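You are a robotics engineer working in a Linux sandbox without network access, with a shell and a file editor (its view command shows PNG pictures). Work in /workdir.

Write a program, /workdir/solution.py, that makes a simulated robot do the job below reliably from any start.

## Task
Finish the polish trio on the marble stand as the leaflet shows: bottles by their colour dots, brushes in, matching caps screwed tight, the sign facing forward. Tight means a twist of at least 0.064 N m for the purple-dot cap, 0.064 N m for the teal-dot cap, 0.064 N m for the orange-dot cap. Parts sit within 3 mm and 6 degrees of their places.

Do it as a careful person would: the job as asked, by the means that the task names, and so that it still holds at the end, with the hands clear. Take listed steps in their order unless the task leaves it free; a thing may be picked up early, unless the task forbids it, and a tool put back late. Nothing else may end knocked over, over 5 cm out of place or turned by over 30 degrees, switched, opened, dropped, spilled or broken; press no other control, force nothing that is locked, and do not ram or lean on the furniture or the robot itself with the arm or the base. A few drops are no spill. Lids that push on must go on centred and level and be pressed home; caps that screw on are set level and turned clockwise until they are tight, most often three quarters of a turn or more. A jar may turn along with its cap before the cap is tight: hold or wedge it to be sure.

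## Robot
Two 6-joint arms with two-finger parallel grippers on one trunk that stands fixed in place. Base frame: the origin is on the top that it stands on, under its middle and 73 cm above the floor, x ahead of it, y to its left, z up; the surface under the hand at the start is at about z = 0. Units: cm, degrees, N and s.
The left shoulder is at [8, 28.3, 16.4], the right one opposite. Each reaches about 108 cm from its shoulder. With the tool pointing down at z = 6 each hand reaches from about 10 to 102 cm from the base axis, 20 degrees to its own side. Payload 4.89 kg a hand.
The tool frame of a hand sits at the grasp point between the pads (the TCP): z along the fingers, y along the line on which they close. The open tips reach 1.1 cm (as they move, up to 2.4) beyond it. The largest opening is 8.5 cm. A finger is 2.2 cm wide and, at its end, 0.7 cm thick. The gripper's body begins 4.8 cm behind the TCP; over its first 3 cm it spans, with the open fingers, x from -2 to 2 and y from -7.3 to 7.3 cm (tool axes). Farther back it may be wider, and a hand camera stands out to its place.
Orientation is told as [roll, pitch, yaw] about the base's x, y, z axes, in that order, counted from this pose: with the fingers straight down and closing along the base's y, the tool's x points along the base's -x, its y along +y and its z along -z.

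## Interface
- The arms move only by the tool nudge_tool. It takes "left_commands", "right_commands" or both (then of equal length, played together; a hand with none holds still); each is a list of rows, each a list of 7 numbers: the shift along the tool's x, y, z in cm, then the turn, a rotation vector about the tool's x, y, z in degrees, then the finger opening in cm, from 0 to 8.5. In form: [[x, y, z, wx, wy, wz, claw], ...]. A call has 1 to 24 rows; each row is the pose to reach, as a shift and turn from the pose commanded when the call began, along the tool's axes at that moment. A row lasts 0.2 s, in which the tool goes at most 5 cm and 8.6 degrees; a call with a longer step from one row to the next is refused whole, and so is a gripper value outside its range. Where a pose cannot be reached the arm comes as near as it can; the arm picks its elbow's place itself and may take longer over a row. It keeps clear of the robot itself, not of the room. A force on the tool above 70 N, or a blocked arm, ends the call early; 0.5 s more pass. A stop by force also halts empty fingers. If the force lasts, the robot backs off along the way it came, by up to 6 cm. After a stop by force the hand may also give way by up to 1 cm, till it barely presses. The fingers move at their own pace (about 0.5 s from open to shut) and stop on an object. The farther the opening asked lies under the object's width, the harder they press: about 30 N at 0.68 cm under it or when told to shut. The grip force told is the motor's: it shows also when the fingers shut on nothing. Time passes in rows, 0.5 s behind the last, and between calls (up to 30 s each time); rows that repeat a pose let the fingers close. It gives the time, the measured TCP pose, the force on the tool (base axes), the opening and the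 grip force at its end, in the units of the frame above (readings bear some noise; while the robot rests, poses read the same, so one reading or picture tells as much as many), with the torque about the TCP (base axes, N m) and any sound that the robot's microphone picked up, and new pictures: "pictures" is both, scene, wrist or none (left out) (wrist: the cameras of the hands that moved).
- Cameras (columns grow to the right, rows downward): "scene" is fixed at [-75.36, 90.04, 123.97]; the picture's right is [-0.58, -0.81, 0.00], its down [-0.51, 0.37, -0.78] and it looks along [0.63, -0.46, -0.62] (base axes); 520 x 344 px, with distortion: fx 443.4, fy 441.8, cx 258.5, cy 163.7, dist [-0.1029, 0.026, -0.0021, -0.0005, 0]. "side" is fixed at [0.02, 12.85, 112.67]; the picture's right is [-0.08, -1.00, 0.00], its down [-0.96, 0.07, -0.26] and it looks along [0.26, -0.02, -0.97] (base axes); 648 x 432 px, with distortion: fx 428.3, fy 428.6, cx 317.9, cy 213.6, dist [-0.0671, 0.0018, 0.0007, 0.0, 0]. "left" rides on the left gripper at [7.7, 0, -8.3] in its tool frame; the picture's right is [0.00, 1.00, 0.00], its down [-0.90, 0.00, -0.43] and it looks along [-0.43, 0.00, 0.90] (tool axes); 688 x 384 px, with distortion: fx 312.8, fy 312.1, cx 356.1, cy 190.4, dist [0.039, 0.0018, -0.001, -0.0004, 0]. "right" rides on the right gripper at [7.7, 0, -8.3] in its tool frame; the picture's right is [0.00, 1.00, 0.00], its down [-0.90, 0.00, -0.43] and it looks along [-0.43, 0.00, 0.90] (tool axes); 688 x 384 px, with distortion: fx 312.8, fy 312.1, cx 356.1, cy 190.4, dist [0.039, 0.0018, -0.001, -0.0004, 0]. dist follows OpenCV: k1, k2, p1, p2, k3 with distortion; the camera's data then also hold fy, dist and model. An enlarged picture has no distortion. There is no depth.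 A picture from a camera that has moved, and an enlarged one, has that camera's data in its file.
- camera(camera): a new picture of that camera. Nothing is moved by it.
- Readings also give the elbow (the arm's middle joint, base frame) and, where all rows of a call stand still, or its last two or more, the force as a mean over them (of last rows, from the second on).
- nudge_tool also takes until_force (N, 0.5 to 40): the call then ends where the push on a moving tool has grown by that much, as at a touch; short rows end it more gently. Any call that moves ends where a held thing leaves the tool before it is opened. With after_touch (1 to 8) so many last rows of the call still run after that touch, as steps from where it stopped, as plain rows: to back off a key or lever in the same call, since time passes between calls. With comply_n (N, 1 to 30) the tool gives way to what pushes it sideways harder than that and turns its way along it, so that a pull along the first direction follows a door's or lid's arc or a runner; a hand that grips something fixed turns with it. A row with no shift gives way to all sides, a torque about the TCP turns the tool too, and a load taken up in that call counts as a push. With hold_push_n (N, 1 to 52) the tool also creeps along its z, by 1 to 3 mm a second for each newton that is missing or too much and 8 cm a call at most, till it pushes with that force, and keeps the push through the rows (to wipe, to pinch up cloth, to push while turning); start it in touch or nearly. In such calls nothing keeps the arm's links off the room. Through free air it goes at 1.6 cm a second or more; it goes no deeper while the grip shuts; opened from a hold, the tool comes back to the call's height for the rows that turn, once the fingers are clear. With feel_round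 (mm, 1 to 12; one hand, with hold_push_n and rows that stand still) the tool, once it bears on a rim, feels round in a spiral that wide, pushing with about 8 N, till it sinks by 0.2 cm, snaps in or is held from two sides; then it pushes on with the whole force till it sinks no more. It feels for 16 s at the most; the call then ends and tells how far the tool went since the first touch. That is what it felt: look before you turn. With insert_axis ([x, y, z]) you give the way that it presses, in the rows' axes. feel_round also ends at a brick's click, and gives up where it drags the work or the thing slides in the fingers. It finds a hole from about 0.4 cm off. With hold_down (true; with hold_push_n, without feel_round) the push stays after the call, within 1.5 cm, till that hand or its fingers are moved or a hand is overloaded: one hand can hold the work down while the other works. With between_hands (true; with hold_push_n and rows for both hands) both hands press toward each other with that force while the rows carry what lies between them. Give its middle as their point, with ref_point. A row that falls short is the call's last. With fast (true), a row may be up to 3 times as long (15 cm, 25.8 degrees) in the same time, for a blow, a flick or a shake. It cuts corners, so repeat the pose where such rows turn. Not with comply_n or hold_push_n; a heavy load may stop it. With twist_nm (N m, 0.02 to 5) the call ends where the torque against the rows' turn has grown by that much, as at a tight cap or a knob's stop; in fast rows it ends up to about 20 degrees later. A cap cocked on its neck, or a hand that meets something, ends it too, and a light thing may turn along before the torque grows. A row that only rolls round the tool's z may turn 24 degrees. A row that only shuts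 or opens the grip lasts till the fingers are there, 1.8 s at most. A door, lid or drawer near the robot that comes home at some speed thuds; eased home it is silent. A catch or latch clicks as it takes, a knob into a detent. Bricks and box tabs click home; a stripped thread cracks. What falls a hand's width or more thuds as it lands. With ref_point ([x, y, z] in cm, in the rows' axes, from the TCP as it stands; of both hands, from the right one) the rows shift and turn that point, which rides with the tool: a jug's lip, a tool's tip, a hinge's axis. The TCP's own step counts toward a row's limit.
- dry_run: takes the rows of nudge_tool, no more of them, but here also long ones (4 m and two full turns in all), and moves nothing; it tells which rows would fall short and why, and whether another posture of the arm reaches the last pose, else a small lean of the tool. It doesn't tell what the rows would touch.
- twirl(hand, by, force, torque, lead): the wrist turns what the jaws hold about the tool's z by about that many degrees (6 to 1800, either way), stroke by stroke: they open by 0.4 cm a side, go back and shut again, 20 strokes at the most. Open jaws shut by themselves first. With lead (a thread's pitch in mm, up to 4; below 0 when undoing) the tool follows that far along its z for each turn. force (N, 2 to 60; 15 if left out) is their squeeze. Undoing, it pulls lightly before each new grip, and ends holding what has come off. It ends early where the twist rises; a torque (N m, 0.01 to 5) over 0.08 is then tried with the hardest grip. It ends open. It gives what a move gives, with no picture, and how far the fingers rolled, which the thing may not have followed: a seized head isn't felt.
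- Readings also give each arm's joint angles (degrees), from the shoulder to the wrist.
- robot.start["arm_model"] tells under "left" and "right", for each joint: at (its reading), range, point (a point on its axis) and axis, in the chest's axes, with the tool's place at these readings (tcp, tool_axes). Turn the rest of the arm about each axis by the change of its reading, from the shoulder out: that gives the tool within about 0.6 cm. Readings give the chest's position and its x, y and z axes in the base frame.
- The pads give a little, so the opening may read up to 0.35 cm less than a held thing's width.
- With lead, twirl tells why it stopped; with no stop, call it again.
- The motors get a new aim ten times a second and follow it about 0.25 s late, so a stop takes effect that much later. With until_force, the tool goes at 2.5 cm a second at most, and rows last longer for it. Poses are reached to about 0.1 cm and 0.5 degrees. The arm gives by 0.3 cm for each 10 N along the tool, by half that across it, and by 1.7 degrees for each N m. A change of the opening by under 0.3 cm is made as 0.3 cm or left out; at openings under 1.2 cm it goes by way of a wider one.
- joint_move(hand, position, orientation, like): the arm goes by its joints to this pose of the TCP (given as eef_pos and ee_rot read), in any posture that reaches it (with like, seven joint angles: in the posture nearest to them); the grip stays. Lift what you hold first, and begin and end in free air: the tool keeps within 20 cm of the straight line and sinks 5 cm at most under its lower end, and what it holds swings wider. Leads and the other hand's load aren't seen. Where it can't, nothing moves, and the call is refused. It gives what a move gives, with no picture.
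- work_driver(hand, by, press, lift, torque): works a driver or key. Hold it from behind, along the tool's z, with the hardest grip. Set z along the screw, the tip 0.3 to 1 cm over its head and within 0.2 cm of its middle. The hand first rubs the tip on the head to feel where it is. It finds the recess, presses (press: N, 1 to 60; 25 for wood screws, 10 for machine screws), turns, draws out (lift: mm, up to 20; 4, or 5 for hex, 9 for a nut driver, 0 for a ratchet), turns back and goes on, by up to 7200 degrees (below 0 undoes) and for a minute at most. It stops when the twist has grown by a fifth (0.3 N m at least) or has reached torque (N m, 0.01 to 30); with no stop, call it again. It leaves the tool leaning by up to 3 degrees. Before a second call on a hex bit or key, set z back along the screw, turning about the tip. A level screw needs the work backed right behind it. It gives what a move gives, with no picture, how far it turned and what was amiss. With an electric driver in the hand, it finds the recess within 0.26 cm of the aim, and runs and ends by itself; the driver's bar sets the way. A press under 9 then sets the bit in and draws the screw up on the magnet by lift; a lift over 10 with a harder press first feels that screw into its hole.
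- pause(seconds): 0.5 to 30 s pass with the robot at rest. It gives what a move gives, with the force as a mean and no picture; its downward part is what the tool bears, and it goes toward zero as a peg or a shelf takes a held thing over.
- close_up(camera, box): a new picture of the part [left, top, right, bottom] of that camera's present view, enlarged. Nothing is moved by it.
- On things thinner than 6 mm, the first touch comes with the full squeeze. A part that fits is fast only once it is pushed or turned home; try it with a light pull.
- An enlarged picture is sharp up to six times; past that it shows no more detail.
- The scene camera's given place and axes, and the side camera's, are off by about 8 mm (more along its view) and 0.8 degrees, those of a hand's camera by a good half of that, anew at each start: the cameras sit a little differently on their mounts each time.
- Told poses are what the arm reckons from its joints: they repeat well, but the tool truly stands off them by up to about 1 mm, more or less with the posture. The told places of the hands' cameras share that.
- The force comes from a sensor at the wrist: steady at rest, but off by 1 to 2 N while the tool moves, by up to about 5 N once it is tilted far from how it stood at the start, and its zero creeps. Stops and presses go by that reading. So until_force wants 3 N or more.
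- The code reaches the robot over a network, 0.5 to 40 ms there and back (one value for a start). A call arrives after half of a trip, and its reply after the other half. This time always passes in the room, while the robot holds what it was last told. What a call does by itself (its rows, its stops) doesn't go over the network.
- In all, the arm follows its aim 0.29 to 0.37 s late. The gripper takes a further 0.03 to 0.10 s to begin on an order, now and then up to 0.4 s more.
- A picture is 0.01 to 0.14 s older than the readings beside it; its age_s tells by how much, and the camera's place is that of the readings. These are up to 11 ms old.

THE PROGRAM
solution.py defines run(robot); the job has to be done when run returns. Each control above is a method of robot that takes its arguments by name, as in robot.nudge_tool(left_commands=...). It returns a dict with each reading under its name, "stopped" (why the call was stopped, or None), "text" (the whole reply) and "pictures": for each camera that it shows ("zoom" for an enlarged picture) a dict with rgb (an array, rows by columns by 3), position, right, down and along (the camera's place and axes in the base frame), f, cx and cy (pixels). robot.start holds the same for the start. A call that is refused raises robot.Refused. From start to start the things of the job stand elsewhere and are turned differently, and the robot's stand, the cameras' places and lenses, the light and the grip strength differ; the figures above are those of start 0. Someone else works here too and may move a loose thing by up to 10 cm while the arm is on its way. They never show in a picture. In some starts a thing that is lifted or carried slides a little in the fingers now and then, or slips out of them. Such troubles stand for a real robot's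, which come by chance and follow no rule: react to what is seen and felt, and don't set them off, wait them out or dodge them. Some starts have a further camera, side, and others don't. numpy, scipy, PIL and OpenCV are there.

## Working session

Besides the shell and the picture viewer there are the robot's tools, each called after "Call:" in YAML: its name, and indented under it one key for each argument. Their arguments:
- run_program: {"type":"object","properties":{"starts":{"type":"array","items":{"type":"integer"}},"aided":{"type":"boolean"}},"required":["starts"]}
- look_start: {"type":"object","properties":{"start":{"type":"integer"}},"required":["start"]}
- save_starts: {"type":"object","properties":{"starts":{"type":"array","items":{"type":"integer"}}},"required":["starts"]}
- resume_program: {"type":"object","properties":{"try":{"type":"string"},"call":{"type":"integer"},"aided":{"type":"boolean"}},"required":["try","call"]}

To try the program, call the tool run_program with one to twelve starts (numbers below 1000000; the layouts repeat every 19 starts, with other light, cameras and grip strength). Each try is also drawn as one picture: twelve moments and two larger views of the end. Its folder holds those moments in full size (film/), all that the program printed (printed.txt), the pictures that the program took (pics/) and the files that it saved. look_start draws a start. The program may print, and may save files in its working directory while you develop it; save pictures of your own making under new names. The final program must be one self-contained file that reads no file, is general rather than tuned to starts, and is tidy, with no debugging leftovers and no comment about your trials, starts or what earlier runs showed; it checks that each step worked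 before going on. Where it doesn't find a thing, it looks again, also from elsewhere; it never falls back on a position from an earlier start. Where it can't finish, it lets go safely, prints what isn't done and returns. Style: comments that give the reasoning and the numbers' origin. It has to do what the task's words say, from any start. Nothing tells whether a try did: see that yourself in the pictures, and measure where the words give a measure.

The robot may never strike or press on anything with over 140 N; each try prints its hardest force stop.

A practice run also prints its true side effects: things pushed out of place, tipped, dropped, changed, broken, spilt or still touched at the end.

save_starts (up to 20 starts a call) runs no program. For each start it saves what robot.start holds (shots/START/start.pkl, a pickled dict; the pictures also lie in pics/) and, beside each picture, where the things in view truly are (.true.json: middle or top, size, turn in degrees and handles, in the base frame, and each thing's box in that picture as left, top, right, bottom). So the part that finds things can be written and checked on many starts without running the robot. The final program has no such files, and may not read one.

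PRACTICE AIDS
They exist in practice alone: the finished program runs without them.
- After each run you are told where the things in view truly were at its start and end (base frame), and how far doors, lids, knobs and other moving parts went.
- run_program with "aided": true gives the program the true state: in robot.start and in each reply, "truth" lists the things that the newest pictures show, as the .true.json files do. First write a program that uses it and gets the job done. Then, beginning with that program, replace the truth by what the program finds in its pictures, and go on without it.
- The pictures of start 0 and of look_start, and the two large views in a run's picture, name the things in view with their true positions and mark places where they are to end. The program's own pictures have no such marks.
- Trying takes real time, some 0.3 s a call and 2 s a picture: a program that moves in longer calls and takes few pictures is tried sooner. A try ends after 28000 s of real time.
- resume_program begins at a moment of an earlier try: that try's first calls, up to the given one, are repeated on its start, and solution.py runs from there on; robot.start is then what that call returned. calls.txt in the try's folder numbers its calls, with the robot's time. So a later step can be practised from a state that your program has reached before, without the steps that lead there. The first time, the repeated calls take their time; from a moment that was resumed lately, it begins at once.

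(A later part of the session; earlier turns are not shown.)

```bash
cd /workdir/dev/src; cat 00_head.py 05_dims.py 10_geometry.py 20_arm.py 30_room.py
```

```text
"""Finishes the polish trio in the leaflet's order: bottles, brushes, caps, then the sign.

The hands' cameras survey the table and are calibrated on the stand's three dots. Each part is
measured from close by, moved with a grasp that is free both where it is and where it goes, and
measured again. A part that lies is first stood up on a free place, and one that leaves no room for
a grasp is dragged clear. What is left to do always follows from what was last seen, so a part that
has been moved, has slipped or did not go in is looked for and taken again. One arm works while the
other is parked.

Units are cm, degrees and N, and places are in the base frame unless a comment says otherwise.
"""
import copy
import itertools
from collections import namedtuple
from functools import partial

import cv2
import numpy as np
from scipy import ndimage
from scipy.optimize import least_squares
from scipy.spatial.transform import Rotation

# ---------------------------------------------------------------------------------------------
# The things of the job, measured in the robot's pictures (cm). A part's frame has its origin in
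# the middle of its underside and z up its axis. The stand's frame lies on the table under its
# middle, x toward its back.
# ---------------------------------------------------------------------------------------------
COLOURS = ("purple", "teal", "orange")
STAND_HALF = np.array([4.4, 9.5, 1.4])  # boxes are given by their half sizes
DOT_X, DOT_PITCH, DOT_RADIUS = -3.58, 5.6, 0.55  # one dot in front of each pocket
POCKET_X, SLOT_X, FLOOR_Z = -1.0, 2.9, 1.4  # the pockets and the slot are equally deep
# The brush rack and the sign's holder each stand across one end (+x) of a wooden board.
BOARD_HALF = np.array([10.0, 7.5, 0.3])
RACK_X, RACK_PITCH, RACK_BRUSH_Z, HOLDER_X = 5.0, 4.2, 1.4, 7.0
# Their boxes (middle, half sizes), widened by the 0.2 cm that a board's place may be off.
RACK = {"rack bar": ([RACK_X, 0, 5.5], [1.6, 6.8, 0.3]),
        "left leg": ([RACK_X, 6.2, 2.9], [1.6, 0.6, 2.9]),
        "right leg": ([RACK_X, -6.2, 2.9], [1.6, 0.6, 2.9]),
        "rack board": ([0, 0, BOARD_HALF[2]], BOARD_HALF)}
HOLDER = {"holder": ([HOLDER_X, 0, 1.3], [1.6, 6.9, 1.3]),
          "sign board": ([0, 0, BOARD_HALF[2]], BOARD_HALF)}


# ---------------------------------------------------------------------------------------------
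# Geometry. A pose is a 4 x 4 matrix; stacks of poses are handled at once.
# ---------------------------------------------------------------------------------------------
X, Y, Z = np.eye(3)
TOOL_DOWN = np.diag([-1.0, 1.0, -1.0])  # the tool's axes at roll = pitch = yaw = 0


def unit(v):
    return v / np.linalg.norm(v, axis=-1, keepdims=True)


def turn(axis, degrees):
    return Rotation.from_rotvec(np.multiply.outer(np.radians(degrees), axis)).as_matrix()


def pose(place=(0, 0, 0), axes=np.eye(3)):
    place, axes = np.asarray(place, float), np.asarray(axes, float)
    out = np.zeros(np.broadcast_shapes(place.shape[:-1], axes.shape[:-2]) + (4, 4))
    out[..., :3, :3], out[..., :3, 3], out[..., 3, 3] = axes, place, 1
    return out


def shifted(at, by):
    """The pose moved by a vector of the base frame."""
    return pose(at[..., :3, 3] + by, at[..., :3, :3])


def backed(tool, cm):
    """The tool's pose drawn back along its fingers."""
    return tool @ pose(np.multiply.outer(cm, -Z))


def placed(at, points):
    """Points given in the frame of a pose, in the frame that the pose is given in."""
    return points @ np.swapaxes(at[..., :3, :3], -1, -2) + at[..., None, :3, 3]


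def gap(a, b):
    """Distance (cm) and angle (degrees) between two poses."""
    cosine = (np.sum(a[..., :3, :3] * b[..., :3, :3], axis=(-1, -2)) - 1) / 2
    return (np.linalg.norm(a[..., :3, 3] - b[..., :3, 3], axis=-1),
            np.degrees(np.arccos(np.clip(cosine, -1, 1))))


def between(a, b, shares):
    """Poses on the straight way from a to b."""
    swing = Rotation.from_matrix(a[:3, :3].T @ b[:3, :3]).as_rotvec()
    return pose(a[:3, 3] + np.outer(shares, b[:3, 3] - a[:3, 3]),
                a[:3, :3] @ Rotation.from_rotvec(np.outer(shares, swing)).as_matrix())


def heading(v):
    return np.degrees(np.arctan2(v[..., 1], v[..., 0]))


def tilt(at):
    """Degrees between the pose's z axis and straight up."""
    return np.degrees(np.arccos(np.clip(at[..., 2, 2], -1, 1)))


def lean(tool):
    """Degrees between the fingers and straight down."""
    return 180 - tilt(tool)


def grid(xs, ys, zs):
    return np.stack(np.meshgrid(xs, ys, zs, indexing="ij"), -1).reshape(-1, 3).astype(float)


def balls(centres, radius):
    """Rows of x, y, z, radius: the form in which the robot and its load meet obstacles."""
    centres = np.asarray(centres, float)
    return np.concatenate([centres, np.full(centres.shape[:-1] + (1,), radius)], -1)


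def rod(a, b, radius, count):
    return balls(np.linspace(a, b, count, axis=-2), radius)


def corners(at, half, radius=0.0):
    return balls(placed(at, grid(*[[-1, 1]] * 3) * half), radius)


def box_distance(points, at, half):
    """From points to a box, given by the pose of its middle and its half sizes; < 0 inside."""
    over = np.abs((points - at[:3, 3]) @ at[:3, :3]) - half
    outside = np.linalg.norm(np.maximum(over, 0), axis=-1)
    return np.where(outside > 0, outside, over.max(-1))


def box_blocks(eye, points, at, half):
    """Whether a box is in the way from the eye to the points."""
    origin, rays = (eye - at[:3, 3]) @ at[:3, :3], (points - eye) @ at[:3, :3] + 1e-9
    near, far = (-half - origin) / rays, (half - origin) / rays
    enter, leave = np.minimum(near, far).max(-1), np.maximum(near, far).min(-1)
    return np.maximum(enter, 0) < np.minimum(leave, 1)


def ball_gap(a, b):
    """The least gap between two sets of balls."""
    ca, cb = a[..., :3], b[..., :3]
    squares = ((ca ** 2).sum(-1)[..., None] + (cb ** 2).sum(-1)[..., None, :]
               - 2 * ca @ np.swapaxes(cb, -1, -2))
    return (np.sqrt(np.maximum(squares, 0)) - a[..., 3:] - b[..., None, :, 3]).min((-1, -2))


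# ---------------------------------------------------------------------------------------------
# The arms: kinematics and bulk. Lengths and ranges follow from robot.start["arm_model"].
# ---------------------------------------------------------------------------------------------
SIDE = {"left": 1, "right": -1}
OTHER = {"left": "right", "right": "left"}
UPPER_ARM, FOREARM, WRIST_LINK, TOOL_LENGTH, WRIST_INSET = 42.5, 39.2, 10.0, 24.2, 13.4
# The joint ranges less a few degrees, and short of the stretched elbow and the straight wrist,
# where a small move of the tool would need a large one of the joints.
JOINT_LOW = np.array([-160, -90, 15, -60, 18, -171])
JOINT_HIGH = np.array([160, 105, 160, 267, 162, 171])
# The idle arm stands tall, its shoulder turned back, so the other one reaches all of the table.
PARK_JOINTS = np.array([45.0, 0, 42, 87, 135, 45])
OPEN = 8.5
CAMERA_PLACE, CAMERA_SLANT = np.array([7.7, 0, -8.3]), 25.5  # in the tool's frame, as told


def arm_root(hand):
    return np.array([6.0, 42.0 * SIDE[hand], 16.4])


def pan_axes(hand, pan):
    """Level unit vectors: along the arm, and across it toward the robot's middle."""
    out = np.concatenate([np.cos(pan), -SIDE[hand] * np.sin(pan), 0 * pan], -1)
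    return out, -SIDE[hand] * np.cross(Z, out)


def forward(hand, joints):
    """For rows of joint angles: tool poses, and balls round the upper and the lower links."""
    pan, lift, bend, pitch, swing, roll = np.radians(np.atleast_2d(joints)).T[..., None]
    out, inward = pan_axes(hand, pan)
    root = arm_root(hand) + 0 * out
    elbow = root + 0.7 * inward + UPPER_ARM * (np.sin(lift) * out + np.cos(lift) * Z)
    wrist = elbow + FOREARM * (np.sin(lift + bend) * out + np.cos(lift + bend) * Z)
    corner = wrist + (WRIST_INSET - 0.7) * inward
    link = np.cos(lift + bend - pitch) * out - np.sin(lift + bend - pitch) * Z
    tool_z = np.cos(swing) * inward + SIDE[hand] * np.sin(swing) * np.cross(link, inward)
    tool_x = SIDE[hand] * np.sin(roll) * np.cross(tool_z, link) - np.cos(roll) * link
    knuckle = corner + WRIST_LINK * link
    tool = pose(knuckle + TOOL_LENGTH * tool_z,
                np.stack([tool_x, np.cross(tool_z, tool_x), tool_z], -1))
    upper = np.concatenate([  # radii of the housings and tubes as the cameras show them
        rod(root - 16 * Z, root - 16 * Z, 7.4, 1), rod(root - 10 * Z, root + 2 * Z, 6.2, 4),
        rod(root + 4 * inward, root + 15.8 * inward, 6.2, 4),
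        rod(root + 13.8 * inward, elbow + 13.1 * inward, 5.0, 11)], 1)
    lower = np.concatenate([  # the large ball takes in the rim of the elbow's outer cover
        rod(elbow + 14 * inward, elbow + 7 * inward, 5.8, 2), rod(elbow, elbow, 8.0, 1),
        rod(elbow, wrist, 4.0, 10), rod(wrist - 2 * inward, corner, 4.2, 4),
        rod(corner, corner + 11 * link, 4.2, 4),
        rod(knuckle - 2 * tool_z, knuckle + 9 * tool_z, 4.2, 4)], 1)
    return tool, upper, lower


def inverse(hand, tools):
    """Joint angles for tool poses in the start's posture (elbow up); NaN where out of range."""
    tools = np.reshape(tools, (-1, 4, 4))
    tool_x, tool_z = tools[:, :3, 0], tools[:, :3, 2]
    knuckle = tools[:, :3, 3] - TOOL_LENGTH * tool_z - arm_root(hand)
    with np.errstate(invalid="ignore", divide="ignore"):
        pan = (-SIDE[hand] * np.arctan2(knuckle[:, 1], knuckle[:, 0])
               - np.arcsin(WRIST_INSET / np.maximum(np.hypot(*knuckle[:, :2].T), 1e-6)))
        out, inward = pan_axes(hand, pan[:, None])
        swing = np.arccos(np.sum(tool_z * inward, 1))
        slope = np.arctan2(-np.sum(tool_z * out, 1), -tool_z[:, 2])
        link = np.cos(slope)[:, None] * out - np.sin(slope)[:, None] * Z
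        wrist = knuckle - WRIST_LINK * link
        reach, rise = np.sum(wrist * out, 1), wrist[:, 2]
        bend = np.arccos((reach ** 2 + rise ** 2 - UPPER_ARM ** 2 - FOREARM ** 2)
                         / (2 * UPPER_ARM * FOREARM))
        lift = np.arctan2(reach, rise) - np.arctan2(FOREARM * np.sin(bend),
                                                    UPPER_ARM + FOREARM * np.cos(bend))
        roll = np.arctan2(SIDE[hand] * np.sum(tool_x * np.cross(tool_z, link), 1),
                          -np.sum(tool_x * link, 1))
        joints = np.degrees(np.stack([pan, lift, bend, lift + bend - slope, swing, roll], 1))
        # The knuckle has to stay 8 cm ahead of the pan axis, or the pan joint whips round.
        good = (((joints > JOINT_LOW) & (joints < JOINT_HIGH)).all(1)
                & (np.sum(knuckle * out, 1) > 8))
    joints[~good] = np.nan
    return joints


def tip_reach(opening):
    """How far the finger tips lie beyond the TCP. They swing on links of 5.75 cm, which gives the
    told 1.1 cm when open and 2.4 cm when shut."""
    return np.sqrt(5.75 ** 2 - (opening / 2 - 0.57) ** 2) - 3.3


def finger_bulk(opening):
    """Balls round each finger in the tool's frame; the pads' edges are exact points."""
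    half, tip = opening / 2, tip_reach(opening)
    knee = np.array([0, 5.0 + 0.2 * opening, -7.6 - 0.2 * (opening - 3)])
    finger = np.concatenate([
        balls(grid(np.linspace(-1.1, 1.1, 5), [half, half + 0.75], [tip]), 0),
        balls(grid([-1.1, 1.1], [half, half + 0.75], tip - np.arange(0.6, 3.8, 0.6)), 0),
        balls(grid([-0.75, 0, 0.75], [half + 1.4], tip - np.arange(0.6, 3.8, 1.0)), 0),
        balls(grid([-1, 0, 1], [half + 1.0], [tip - 4.5]), 0.9),
        balls(grid([-0.4, 0.4], [half + 2.4], [tip - 5.1]), 0.9),
        rod([0, half + 2.4, tip - 5.1], knee + [0, 0.4, 0], 1.2, 4)[1:]])
    return finger, finger * [1, -1, 1, 1]


def hand_bulk(opening):
    """Balls round the gripper in the tool's frame, from its told sizes and from pictures."""
    return np.concatenate([
        *finger_bulk(opening),
        balls(grid([0], [-2.2, 0, 2.2], [-7.0]), 2.4),  # palm
        rod([0, 0, -11.0], [0, 0, -13.5], 4.3, 2),  # body
        balls(grid([-4.3], [0], [-9.9, -11.6]), 2.3),  # the box on its back
        balls([[8.5, 0, -10.6]], 2.8), balls([[5.5, 0, -12.2]], 1.3)])  # camera and strut


# ---------------------------------------------------------------------------------------------
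# The room. The robot keeps clear of itself only, so every move is checked against this model.
# ---------------------------------------------------------------------------------------------
# The mast of the robot's head, measured in pictures: foot, leaning pole and head, and a bracket.
MAST = np.concatenate([rod([0, 0, 1], [0, 0, 4], 5.0, 2), rod([0, 0, 9], [-13, 0, 76], 2.4, 24),
                       balls([[-12, 0, 86]], 12)])
MAST_BRACKET = (pose([-2.4, 0, 9.1]), np.array([9.8, 2.8, 1.7]))
ARM_FEET = balls([[*arm_root(hand)[:2], z] for hand in SIDE for z in (0, 4)], 7.4)
FEET = np.concatenate([MAST[:1], ARM_FEET])
LEAFLET_SLOPE = turn(Y, 30)  # the leaflets lean back
LINK_MARGIN = 1.2  # the links are modelled less exactly than the fingers
# The robot halts short of its own body: by dry_run, at gaps of 1 to 3.4 cm between these balls.
SELF_MARGIN, SURE_SELF_MARGIN = 1.3, 3.4
CELL = 0.25  # the maps of the table: cell size, first cell, and cell centres
MAP_CORNER = np.array([-6.0, -56.0])
MAP = grid(np.arange(-6, 54, CELL), np.arange(-56, 56, CELL), [0]).reshape(240, 448, 3)
NO_CLUTTER = np.full(MAP.shape[:2], 99.0)
CLUTTER_HEIGHT = 2.3  # the tallest loose things of the other job near the parts


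def map_value(layer, points):
    cells = np.moveaxis((points[..., :2] - MAP_CORNER) / CELL, -1, 0)
    return ndimage.map_coordinates(layer, cells, order=1, mode="nearest")


class Room:
    """Named boxes (pose of the middle, half sizes), the table, and low clutter on it."""

    def __init__(self):
        self.boxes = {"bracket": MAST_BRACKET,
                      # Until the table has been seen, all that may stand on it is one block, and
                      # the leaflets and the wall are taken to be as near as they can be.
                      "unseen": (pose([54, 0, 0]), np.array([30, 150, 14])),
                      "leaflet": (pose([75, 0, 0]), np.array([25, 150, 27])),
                      "wall": (pose([0, -73, 0]), np.array([150, 20, 150]))}
        self.clutter = NO_CLUTTER  # a map of the level distance to the nearest clutter

    def put_stand(self, stand):
        self.boxes["stand"] = (stand @ pose(Z * STAND_HALF[2]), STAND_HALF)

    def put_leaflet(self, name, face):
        """A leaflet is 42 cm wide and stands up to 12 cm to either side of its usual place."""
        self.boxes[name] = (face @ pose([15, 0, 16]), np.array([15, 40, 16]))

    def furnish(self, stand):
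        """The stand and the workplace round it, as pictures show it: the leaflets' feet are 13 cm
        or more behind its middle, that of the other job 40 cm or more to its left; the window sill
        is 38 cm behind it and the wall 60 cm to its right."""
        x, y = stand[:2, 3]
        self.put_stand(stand)
        self.put_leaflet("leaflet", pose([x + 13, y, 0], LEAFLET_SLOPE))
        self.put_leaflet("other leaflet", pose([x + 13, y + 75, 0], LEAFLET_SLOPE))
        self.boxes.update(window=(pose([x + 58, 0, 0]), np.array([20, 150, 150])),
                          wall=(pose([0, y - 80, 0]), np.array([150, 20, 150])))

    def near(self, point, reach, skip=()):
        return [box for name, box in self.boxes.items()
                if name not in skip and box_distance(point, *box) < reach]

    def distance(self, points, skip=(), table=True):
        """From points to the nearest thing; past 8 cm it may be told too large."""
        level, above = map_value(self.clutter, points), points[..., 2] - CLUTTER_HEIGHT
        least = np.where(level > 0, np.hypot(level, np.maximum(above, 0)), above)
        if table:
            least = np.minimum(least, points[..., 2])
        low, high = points.reshape(-1, 3).min(0), points.reshape(-1, 3).max(0)
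        for box in self.near((low + high) / 2, np.linalg.norm(high - low) / 2 + 8, skip):
            least = np.minimum(least, box_distance(points, *box))
        return least

    def space(self, points, skip):
        """From points to the nearest thing that stands on the table, the robot's feet too."""
        return np.minimum(self.distance(points, skip, table=False),
                          ball_gap(balls(points[..., None, :], 0), FEET))

    def support(self, point):
        """The height of what a small thing at this place stands on."""
        return max([0] + [at[2, 3] + half[2] for name, (at, half) in self.boxes.items()
                          if name in ("rack board", "sign board", "stand")
                          and box_distance(np.r_[point[:2], at[2, 3]], at, half) < 0])

    def ball_gap(self, bulk, skip=(), table=True):
        return (self.distance(bulk[..., :3], skip, table) - bulk[..., 3]).min(-1)


def carried(tools, bulk):
    """Balls of the tool's frame in the base frame, for each tool pose."""
    centres = placed(tools, bulk[:, :3])
    return np.concatenate([centres, np.broadcast_to(bulk[:, 3:], centres[..., :1].shape)], -1)


def arm_bulk(hand, joints, opening):
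    tool, upper, lower = forward(hand, joints)
    return np.concatenate([upper, lower, carried(tool, hand_bulk(opening))], 1)[0]
```

```bash
cd /workdir/dev/src; cat 40_rig.py 75_plan.py
```

```text
# ---------------------------------------------------------------------------------------------
# Moving.
# ---------------------------------------------------------------------------------------------
class Setback(Exception):
    """A step did not work out. The caller looks again and tries anew."""


class Lost(Setback):
    """Something is not where it was believed to be, so the whole table has to be seen again."""


ROW_CM, ROW_DEGREES, MAX_ROWS = 4.2, 7.6, 24  # a little under the limits of nudge_tool
TRAVEL_MARGIN = 1.5  # cm: the arm follows late, and so cuts the corners of its way
LOOSE_HEIGHT = 5.9  # of a bottle on a board; someone may have put one anywhere, so travel above it
EMPTY = np.zeros((0, 4))


class Rig:
    """The two arms. One works while the other is parked."""

    def __init__(self, robot, room):
        self.robot, self.room, self.state = robot, room, robot.start
        self.asked = {hand: OPEN for hand in SIDE}  # the finger openings last asked for
        self.load = {hand: EMPTY for hand in SIDE}  # balls round what is held
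        self.active = None
        self.random = np.random.default_rng(0)

    def call(self, control, **arguments):
        try:
            return getattr(self.robot, control)(**arguments)
        except self.robot.Refused as refusal:
            raise Setback(f"{control} was refused: {refusal}") from refusal

    def act(self, control, **arguments):
        """Calls a control that moves the robot. Returns why it stopped early, or None."""
        self.state = self.call(control, **arguments)
        return self.state["stopped"]

    def tool(self, hand):
        axes = Rotation.from_euler("xyz", self.state[hand + "_ee_rot"], degrees=True).as_matrix()
        return pose(self.state[hand + "_eef_pos"], axes @ TOOL_DOWN)

    def joints(self, hand):
        return np.delete(self.state[hand + "_joint angles"], 2)  # the third is a dummy

    def width(self, hand):
        return self.state[hand + "_width"]

    def gaps(self, hand, joints, opening, load=EMPTY, skip=(), other=None):
        """For rows of joint angles, the gaps (cm) to the room and to the robot's own body; -9 for
        rows out of reach. The other arm counts as parked unless its joints are given."""
        joints = np.atleast_2d(joints)
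        to_room, to_self = np.full((2, len(joints)), -9.0)
        idle = arm_bulk(OTHER[hand], PARK_JOINTS if other is None else other, OPEN)
        body = np.concatenate([idle[idle[:, 3] > 1], MAST, ARM_FEET])
        bulk = np.concatenate([hand_bulk(opening), load])
        reachable = np.flatnonzero(np.isfinite(joints[:, 0]))
        for first in range(0, len(reachable), 200):  # in batches, to spare memory
            rows = reachable[first:first + 200]
            tool, upper, lower = forward(hand, joints[rows])
            gripper = carried(tool, bulk)
            links = np.concatenate([upper[:, 8:], lower], 1)  # all but the foot and shoulder
            to_room[rows] = np.minimum(self.room.ball_gap(gripper, skip),
                                       self.room.ball_gap(links, skip) - LINK_MARGIN)
            to_self[rows] = np.min([ball_gap(np.concatenate([gripper, links], 1), body),
                                    ball_gap(np.concatenate([gripper, lower[:, 11:]], 1), upper),
                                    ball_gap(gripper, lower[:, :15])], 0)
        return to_room, to_self

    def clearance(self, *arguments, **options):
        """The room that is left (cm), for the arguments of gaps."""
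        to_room, to_self = self.gaps(*arguments, **options)
        return np.minimum(to_room, to_self - SELF_MARGIN)

    def play(self, hand, poses, **guards):
        """Runs the tool through the poses. Returns why it stopped early, or None."""
        for first in range(0, len(poses), MAX_ROWS):
            steps = np.linalg.inv(self.tool(hand)) @ poses[first:first + MAX_ROWS]
            turns = Rotation.from_matrix(steps[:, :3, :3]).as_rotvec(degrees=True)
            rows = np.c_[steps[:, :3, 3], turns, np.full(len(steps), self.asked[hand])]
            if self.act("nudge_tool", **{hand + "_commands": rows.tolist()}, **guards):
                return self.state["stopped"]
        return None

    def line(self, hand, goal, step=2.0, **guards):
        """Straight to the goal, in rows of at most step cm."""
        start = self.tool(hand)
        cm, degrees = gap(start, goal)
        count = int(max(cm / step, degrees / ROW_DEGREES)) + 1
        return self.play(hand, between(start, goal, np.arange(1, count + 1) / count), **guards)

    def settle(self, hand, goal, cm=0.04, degrees=0.25):
        """Takes out the servo's rest error: rows count from the commanded pose, so a row made
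        from the measured one adds just what is missing."""
        for _ in range(3):
            off, turned = gap(self.tool(hand), goal)
            if off < cm and turned < degrees:
                return
            self.line(hand, goal)
        if gap(self.tool(hand), goal)[0] > 0.25:  # poses are reached to about 0.1 cm
            raise Setback("the arm fell short")

    def fingers(self, hand, opening):
        self.asked[hand] = float(np.clip(opening, 0, OPEN))
        self.play(hand, np.stack([self.tool(hand)] * 2))

    def route(self, hand, start, goal, opening, load, skip=(), other=None):
        """Joint angles along a free way from start to goal, or None. Where the straight way in
        joint space is barred, random detours grow from both ends till two of them meet."""
        bulk = np.concatenate([hand_bulk(opening), load])

        def room_along(way):
            lowest = (carried(forward(hand, way)[0], bulk) @ [0, 0, 1, -1]).min(1)
            return np.minimum(self.clearance(hand, way, opening, load, skip, other),
                              lowest - LOOSE_HEIGHT)

        ends = list(zip(room_along([start, goal]), forward(hand, [start, goal])[0]))

        def leg(a, b):
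            way = np.linspace(a, b, int(np.abs(b - a).max() / 1.5) + 2)
            tools = forward(hand, way)[0]
            # The margin grows from what the ends allow, by 2 mm for each cm away from them.
            needed = np.minimum(TRAVEL_MARGIN, np.min(
                [room - 0.15 + 0.2 * gap(tools, tool)[0] for room, tool in ends], 0))
            inner = np.abs(way - start).max(1) > 8  # the arm may begin outside its usual range
            free = (np.isfinite(inverse(hand, tools[inner])).all()
                    and all((room_along(way[::n]) > needed[::n]).all() for n in (6, 1)))
            return way if free else None

        trees = [start[None]], [goal[None]]
        for attempt in range(500):
            mine, theirs = trees[attempt % 2], trees[1 - attempt % 2]
            if attempt:
                stem = mine[self.random.integers(len(mine))]
                stop = self.detour(hand, stem[-1], theirs[0][0])
                twig = leg(stem[-1], stop) if np.isfinite(stop).all() else None
                if twig is None:
                    continue
                mine.append(np.vstack([stem, twig]))
            nearest = min(theirs, key=lambda way: np.abs(way[-1] - mine[-1][-1]).max())
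            link = leg(mine[-1][-1], nearest[-1])
            if link is not None:
                return np.vstack([mine[-1], link, nearest[::-1]])[::-1 if attempt % 2 else 1]
        return None

    def detour(self, hand, start, goal):
        """Joint angles part of the way to the goal and from there up, back along the fingers and
        aside. The tool keeps its slope, so that a bottle stays upright."""
        share, up, back, aside = self.random.uniform(size=4) ** [2, 1, 2, 2]
        tool = backed(forward(hand, start + 0.6 * share * (goal - start))[0][0], 10 * back)
        swerve = aside * self.random.normal(size=4)
        return inverse(hand, pose(tool[:3, 3] + 12 * up * Z + 8 * swerve[:3],
                                  turn(Z, 25 * swerve[3]) @ tool[:3, :3]))[0]

    def travel(self, hand, goal):
        """Through free air to a tool pose."""
        self.take_turn(hand)
        joints = inverse(hand, goal)[0]
        if not np.isfinite(joints).all():
            raise Setback("out of reach")
        way = self.route(hand, self.joints(hand), joints, self.width(hand), self.load[hand],
                         other=self.joints(OTHER[hand]))
        if way is None:
            raise Setback("no free way")
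        tools = forward(hand, way)[0]
        cm, degrees = gap(tools[:-1], tools[1:])
        # Rows are counted along the way, and the first and last are short, to start softly.
        spent = np.r_[0, np.cumsum(np.maximum(cm / ROW_CM, degrees / ROW_DEGREES) + 1e-9)]
        count = int(spent[-1]) + 1
        marks = spent[-1] * np.r_[0.3, np.arange(1, count), count - 0.3, count] / count
        rows = np.stack([np.interp(marks, spent, column) for column in way.T], 1)
        stopped = self.play(hand, forward(hand, rows)[0])
        if stopped or gap(self.tool(hand), goal)[0] > 1.0:
            raise Setback(f"the arm did not arrive: {stopped}")

    def take_turn(self, hand):
        if self.active != hand:
            self.park()
            self.active = hand

    def park(self):
        if self.active:
            self.travel(self.active, forward(self.active, PARK_JOINTS)[0][0])
            self.active = None

    def rise(self):
        """The hands may start close to the leaflets: first straight up past their top edges."""
        for hand in SIDE:
            tool = self.tool(hand)
            self.line(hand, shifted(tool, Z * max(0, 36 - tool[2, 3])), ROW_CM)
        for hand in SIDE:
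            self.active = hand
            self.park()


# ---------------------------------------------------------------------------------------------
# Planning: one grasp that is free both where the part is and where it is to go. Scores only rank
# what is possible; their weights make a few millimetres of room worth a like share of pad contact.
# ---------------------------------------------------------------------------------------------
# Where a part may go: for each hand a stack of level frames, and a merit for each frame; the
# attitudes that the part may have in them; and entry, bare and lean as for a Kind.
Goal = namedtuple("Goal", "name frames merits attitudes entry bare lean")
Plan = namedtuple("Plan", "score goal hand grasp width opening sidestep target")
MAX_LEAN = 61  # further over, the gripper's body meets the table
FINGER_MARGIN = 0.12  # parts and fixtures are measured to about 1 mm
APPROACH, RETREAT = 7.0, 6.0  # along the fingers: more than they overlap any part
SQUEEZE = 0.7  # under a part's width, for the full 30 N
RELEASE_GAP = 0.5  # between each pad and a part that has been let go
SKIM = 0.3  # how far a part is raised for a sidestep
SIDE_GAPS = np.array([0, 0.35, 0.6, 1.0])  # between a pad and the part on the way in
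PAD_HALF, PAD_LENGTH = 1.1, 3.6  # half of the told width, and the length as pictures show it
# Where the middle of the contact surface may lie, across the pad and behind its tip.
PAD_OFFSETS = grid(np.arange(-6, 7) * 0.2, [0], -np.arange(-4, 14) * 0.15)


def lift_height(part, at, entry):
    """How far to raise a part from a pose: out of any hole, and above all loose things."""
    lowest = placed(at, part.points)[:, 2].min()
    return max(entry + 0.5, LOOSE_HEIGHT - lowest) + TRAVEL_MARGIN + LOAD_SLACK


def way_out(room, part):
    """The level sidestep, made SKIM cm up, after which a part can be lifted freely. One that
    lies under the rack's bar would hook the rack; one that sits in a hole has to go straight."""
    if part.slotted:
        return np.zeros(3)
    points = placed(part.at, part.points)

    def space(offsets):
        return room.space(points + offsets[..., None, :], [part])

    ways = turn(Z, np.arange(0, 360, 22.5))[:, :, 0]
    sidesteps = np.vstack([np.zeros(3), *np.multiply.outer([0.5, 1, 1.5, 2, 3], ways)])
    sliding = space(sidesteps[:, None] * np.linspace(0.2, 1, 5)[:, None] + SKIM * Z)
    rubs = (sliding < np.minimum(space(np.zeros(3)), FINGER_MARGIN) - 0.05).any((1, 2))
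    rising = space(sidesteps[:, None] + np.outer(np.arange(0.5, 9), Z)).min((1, 2))
    length = np.linalg.norm(sidesteps, axis=1)
    return sidesteps[np.argmax(np.minimum(rising, 0.3) - 0.06 * length - 99 * rubs * length)]


def best_grasp(room, part, grip, axes, attitude, bare):
    """For given tool axes, the best place of the pads on the part: score, the tool's pose in the
    part's frame, and the opening to come in with. None if the fingers have no room."""
    middle, tip = grip.contact.mean(0), tip_reach(grip.width)
    on_pad = (grip.contact - middle) @ axes + PAD_OFFSETS[:, None]
    share = ((np.abs(on_pad[..., 0]) < PAD_HALF - 0.1) & (on_pad[..., 2] < -0.05)
             & (on_pad[..., 2] > -PAD_LENGTH)).mean(1)
    grasps = pose(middle - (PAD_OFFSETS + tip * Z) @ axes.T, axes)
    fingers = np.concatenate(finger_bulk(grip.width))
    # At the goal the fingers stay above the table, or above the rim of what the part goes into.
    headroom = (carried(attitude @ grasps, fingers) @ [0, 0, 1, -1]).min(1) - bare
    good = (share > 0.25) & (headroom > FINGER_MARGIN)
    if not good.any():
        return None
    share, grasps, headroom = share[good], grasps[good], headroom[good]
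    jaws = np.array([carried(part.at @ grasps, np.concatenate(finger_bulk(grip.width + 2 * side)))
                     for side in SIDE_GAPS])
    free = np.minimum.accumulate(room.ball_gap(jaws, [part]))[1:]
    score = (2 * np.minimum(share, 0.55) + 0.3 * share - 0.15 * np.abs(PAD_OFFSETS[good, 0])
             + 1.5 * np.minimum(free, 0.4) + np.minimum(headroom, 0.4)
             + np.minimum(ball_gap(jaws[1:], ARM_FEET) - SURE_SELF_MARGIN, 0)
             + 0.4 * SIDE_GAPS[1:, None] - 99 * (free < FINGER_MARGIN))
    side, best = np.unravel_index(score.argmax(), score.shape)
    if score[side, best] < 0:
        return None
    return score[side, best], grasps[best], grip.width + 2 * SIDE_GAPS[side + 1]


def complete(rig, part, plan, attitude):
    """Checks a plan's grasp for the whole arm and chooses its target. None if there is none."""
    goal, hand, grasp, width = plan.goal, plan.hand, plan.grasp, plan.width

    def free(tools, opening):
        return rig.clearance(hand, inverse(hand, tools), opening, skip=[part])

    def risk(tools):
        """That the robot halts short of its own body."""
        to_self = rig.gaps(hand, inverse(hand, tools), plan.opening)[1]
        return 0.6 * np.maximum(SURE_SELF_MARGIN - to_self, 0)

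    pick, height = part.at @ grasp, lift_height(part, part.at, part.kind.entry)
    lifted = shifted(pick, plan.sidestep + np.outer(np.linspace(SKIM, height, 5), Z))
    least = min(free(backed(pick, np.linspace(0, APPROACH, 6)), plan.opening).min(),
                free(lifted, width).min())
    if least < FINGER_MARGIN:
        return None
    start = inverse(hand, lifted[-1])[0]
    targets, score = goal.frames[hand] @ attitude, goal.merits.copy()
    tools = targets @ grasp
    hovers = shifted(tools, Z * lift_height(part, targets[0], goal.entry))
    for poses, opening in ((tools, width + 2 * RELEASE_GAP), (hovers, width),
                           (backed(tools, RETREAT), width + 2 * RELEASE_GAP)):
        alive = np.flatnonzero(score > -9)
        room = free(poses[alive], opening)
        score[alive] += np.where(room > FINGER_MARGIN, 0.3 * np.minimum(room, 1.5), -99)
    score[alive] -= risk(tools[alive]) + risk(pick)
    ends = inverse(hand, hovers)
    # Short ways are best, and a wrist with room to roll both ways.
    score -= np.nan_to_num(np.abs(ends - start).max(1) / 400
                           + np.maximum(np.abs(ends[:, 5]) - 90, 0) / 100)
    for best in np.argsort(-score)[:3]:
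        if score[best] > -9 and rig.route(hand, start, ends[best], width, part.load(grasp),
                                          [part]) is not None:
            return plan._replace(score=plan.score + score[best] + min(least, 0.5),
                                 target=targets[best])
    return None


def find_plan(rig, part, goal, hands):
    """The best way to bring a part to a goal, or None. It shuns what has failed before."""
    if not (goal.merits > -9).any():
        return None
    options, sidestep = [], way_out(rig.room, part)
    for grip in part.kind.grips:
        for axes in grip.axes[lean(part.at[:3, :3] @ grip.axes) < MAX_LEAN]:
            attitude = goal.attitudes[lean(goal.attitudes[:, :3, :3] @ axes).argmin()]
            leans = np.array([lean(at[:3, :3] @ axes) for at in (part.at, attitude)])
            found = leans[1] < goal.lean and best_grasp(rig.room, part, grip, axes, attitude,
                                                        goal.bare)
            if found:
                # Jaws that close on a slope shove the part along the table.
                slope = abs((part.at[:3, :3] @ axes)[2, 1])
                score = (found[0] - leans.sum() / 120 - slope
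                         - 0.8 * part.failed_like(part.at @ found[1]))
                options.append((Plan(score, goal, None, found[1], grip.width, found[2], sidestep,
                                     None), attitude))
    # An arm reckons a little wrong, so the one that measured the part fits it best.
    favour = {hand: 0.5 * (hand == part.hand) - 0.3 * sum(hand == used for used, _ in part.failures)
              for hand in hands}
    plans = []
    for option, attitude in sorted(options, key=lambda pair: -pair[0].score):
        plans += filter(None, [
            complete(rig, part, option._replace(hand=hand, score=option.score + favour[hand]),
                     attitude) for hand in hands])
        if len(plans) >= 8 and any(plan.hand == part.hand for plan in plans) or len(plans) >= 16:
            break
    return max(plans, key=lambda plan: plan.score, default=None)


def pinches(room, part):
    """Yields all the ways in which level jaws get a tenth of a part or more between them, at any
    angle to it: score, the tool's pose, and the opening to come in with."""
    radius, _, half_height = part.kind.half
    body = placed(part.at, rings(*[(z, radius, 2 if part.kind.step == ROUND else 8)
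                                   for z in np.linspace(0, 2 * half_height, 12)]))
    foot = np.r_[part.middle[:2], room.support(part.middle) + SKIM]
    for axes, aside in itertools.product(across(ROUND, np.arange(-60, 61, 15)),
                                         np.arange(-2.4, 2.5, 0.4)):
        tips = foot + aside * np.cross(axes[:, 1], Z) + PAD_HALF * abs(axes[2, 0]) * Z
        x, y, z = ((body - tips) @ axes).T
        share = np.mean((np.abs(x) < PAD_HALF) & (z < 0) & (z > -PAD_LENGTH))
        if share > 0.1:
            y = y[(np.abs(x) < PAD_HALF + 0.2) & (z < 0.2)]
            opening = np.ptp(y) + 2 * SIDE_GAPS[1]
            tool = pose(tips + axes @ [0, (y.min() + y.max()) / 2, -tip_reach(0)], axes)
            if room.ball_gap(carried(tool, hand_bulk(opening)), [part]) > FINGER_MARGIN:
                yield min(share, 0.5) - lean(tool) / 300 - part.failed_like(tool), tool, opening


def find_drag(rig, part, hands):
    """Where no proper grasp is free, as under the rack's bar or at the robot's feet, a pinch still
    drags a part to more room. It stays 1 cm from a board's edge. The best such plan, or None."""
    room, ways = rig.room, turn(Z, np.arange(0, 360, 22.5))[:, None, :, 0]
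    shifts = ways * np.arange(0, 6.1, 0.5)[:, None]

    def space(points):
        return room.space(points + shifts[:, :, None], [part]).min(2)

    def unbroken(good):
        return np.logical_and.accumulate(good.reshape(shifts.shape[:2]), 1)

    def free(hand, tools, opening):
        return rig.clearance(hand, inverse(hand, tools), opening, skip=[part]) > FINGER_MARGIN

    floors = np.apply_along_axis(room.support, 3, part.middle + shifts[:, :, None] + ways[::2, 0])
    level = (floors == room.support(part.middle)).all(2)
    sliding = space(placed(part.at, part.points) + SKIM * Z)
    above = np.minimum(space(part.middle + np.outer(np.arange(1, 9), Z)), 6)
    gains = ((above - above[0, 0] - 0.1 * np.linalg.norm(shifts, axis=2))
             * unbroken(level & (sliding >= min(sliding[0, 0], 0))))
    plans, width = [], part.kind.grips[0].width
    for (score, tool, opening), hand in itertools.product(
            sorted(pinches(room, part), key=lambda pinch: -pinch[0]), hands):
        if len(plans) < 5 and free(hand, backed(tool, np.linspace(0, APPROACH, 4)), opening).all():
            # The tips reach further as they shut, and the part may stop them anywhere.
            tools, widths = shifted(tool, shifts), np.linspace(width - SQUEEZE, opening, 5)
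            gain = gains * unbroken(np.all([free(hand, tools, each) for each in widths], 0)
                                    & free(hand, backed(tools, RETREAT), opening))
            shift = shifts.reshape(-1, 3)[gain.argmax()]
            if gain.max() > 0.3:
                plans.append(Plan(score + gain.max(), None, hand, np.linalg.inv(part.at) @ tool,
                                  width, opening, shift, shifted(part.at, shift)))
    return max(plans, key=lambda plan: plan.score, default=None)


def free_places(room, stand, part):
    """Level spots on the table and the boards with room all round for a part (2.6 cm) and the
    fingers (3.5 cm), those near the stand first."""
    spots = grid(np.arange(10, stand[0, 3] + 8, 2.0), np.arange(-30, 31, 2.0), [0])
    ring = rings((0, 2.6, 2))[::5]
    floors = np.array([[room.support(point) for point in spot + ring] for spot in spots])
    spots[:, 2] = floors[:, 0]
    space = room.space(spots + Z, [part, "rack board", "sign board"])
    score = np.minimum(space, 7) - np.linalg.norm(spots - stand[:3, 3], axis=1) / 10
    score[(np.ptp(floors, axis=1) > 0) | (spots[:, 2] > 1) | (space < 3.5)] = -99
    chosen = []
    while len(chosen) < 10 and score.max() > -99:
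        chosen.append(spots[score.argmax()])
        score[np.linalg.norm(spots - chosen[-1], axis=1) < 4.5] = -99
    return np.reshape(chosen, (-1, 3))


def resting_goal(rig, stand, part, aim):
    """A free place on which to stand a part up or lay it down, for a new grasp."""
    kind, turns = part.kind, turn(Z, np.arange(0, 360, 30))
    frames = pose(free_places(rig.room, stand, part)[:, None], turns).reshape(-1, 4, 4)
    merits = -0.03 * (np.arange(len(frames)) // len(turns))
    attitudes = pose()[None]
    if aim == "lay down":
        attitudes = (pose(Z * kind.half[0], turn(Y, 90) @ turn(Z, np.arange(0, 360, kind.step)))
                     @ pose(-Z * kind.half[2]))
        # Its top then points along the frame's x. To stand it up next, a hand has to come in
        # slanting from that side, with its camera underneath.
        tools = frames @ pose([2, 0, 3.5], turn(Y, 33) @ turn(Z, 180) @ TOOL_DOWN)
        room = np.max([np.min([rig.clearance(hand, inverse(hand, backed(tools, cm)), 5, skip=[part])
                               for cm in (0, APPROACH)], 0) for hand in SIDE], 0)
        merits += np.where(room > 0.5, np.minimum(room, 1), -99)
    return Goal(aim, dict.fromkeys(SIDE, frames), merits, attitudes, 0, 0, MAX_LEAN)
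```

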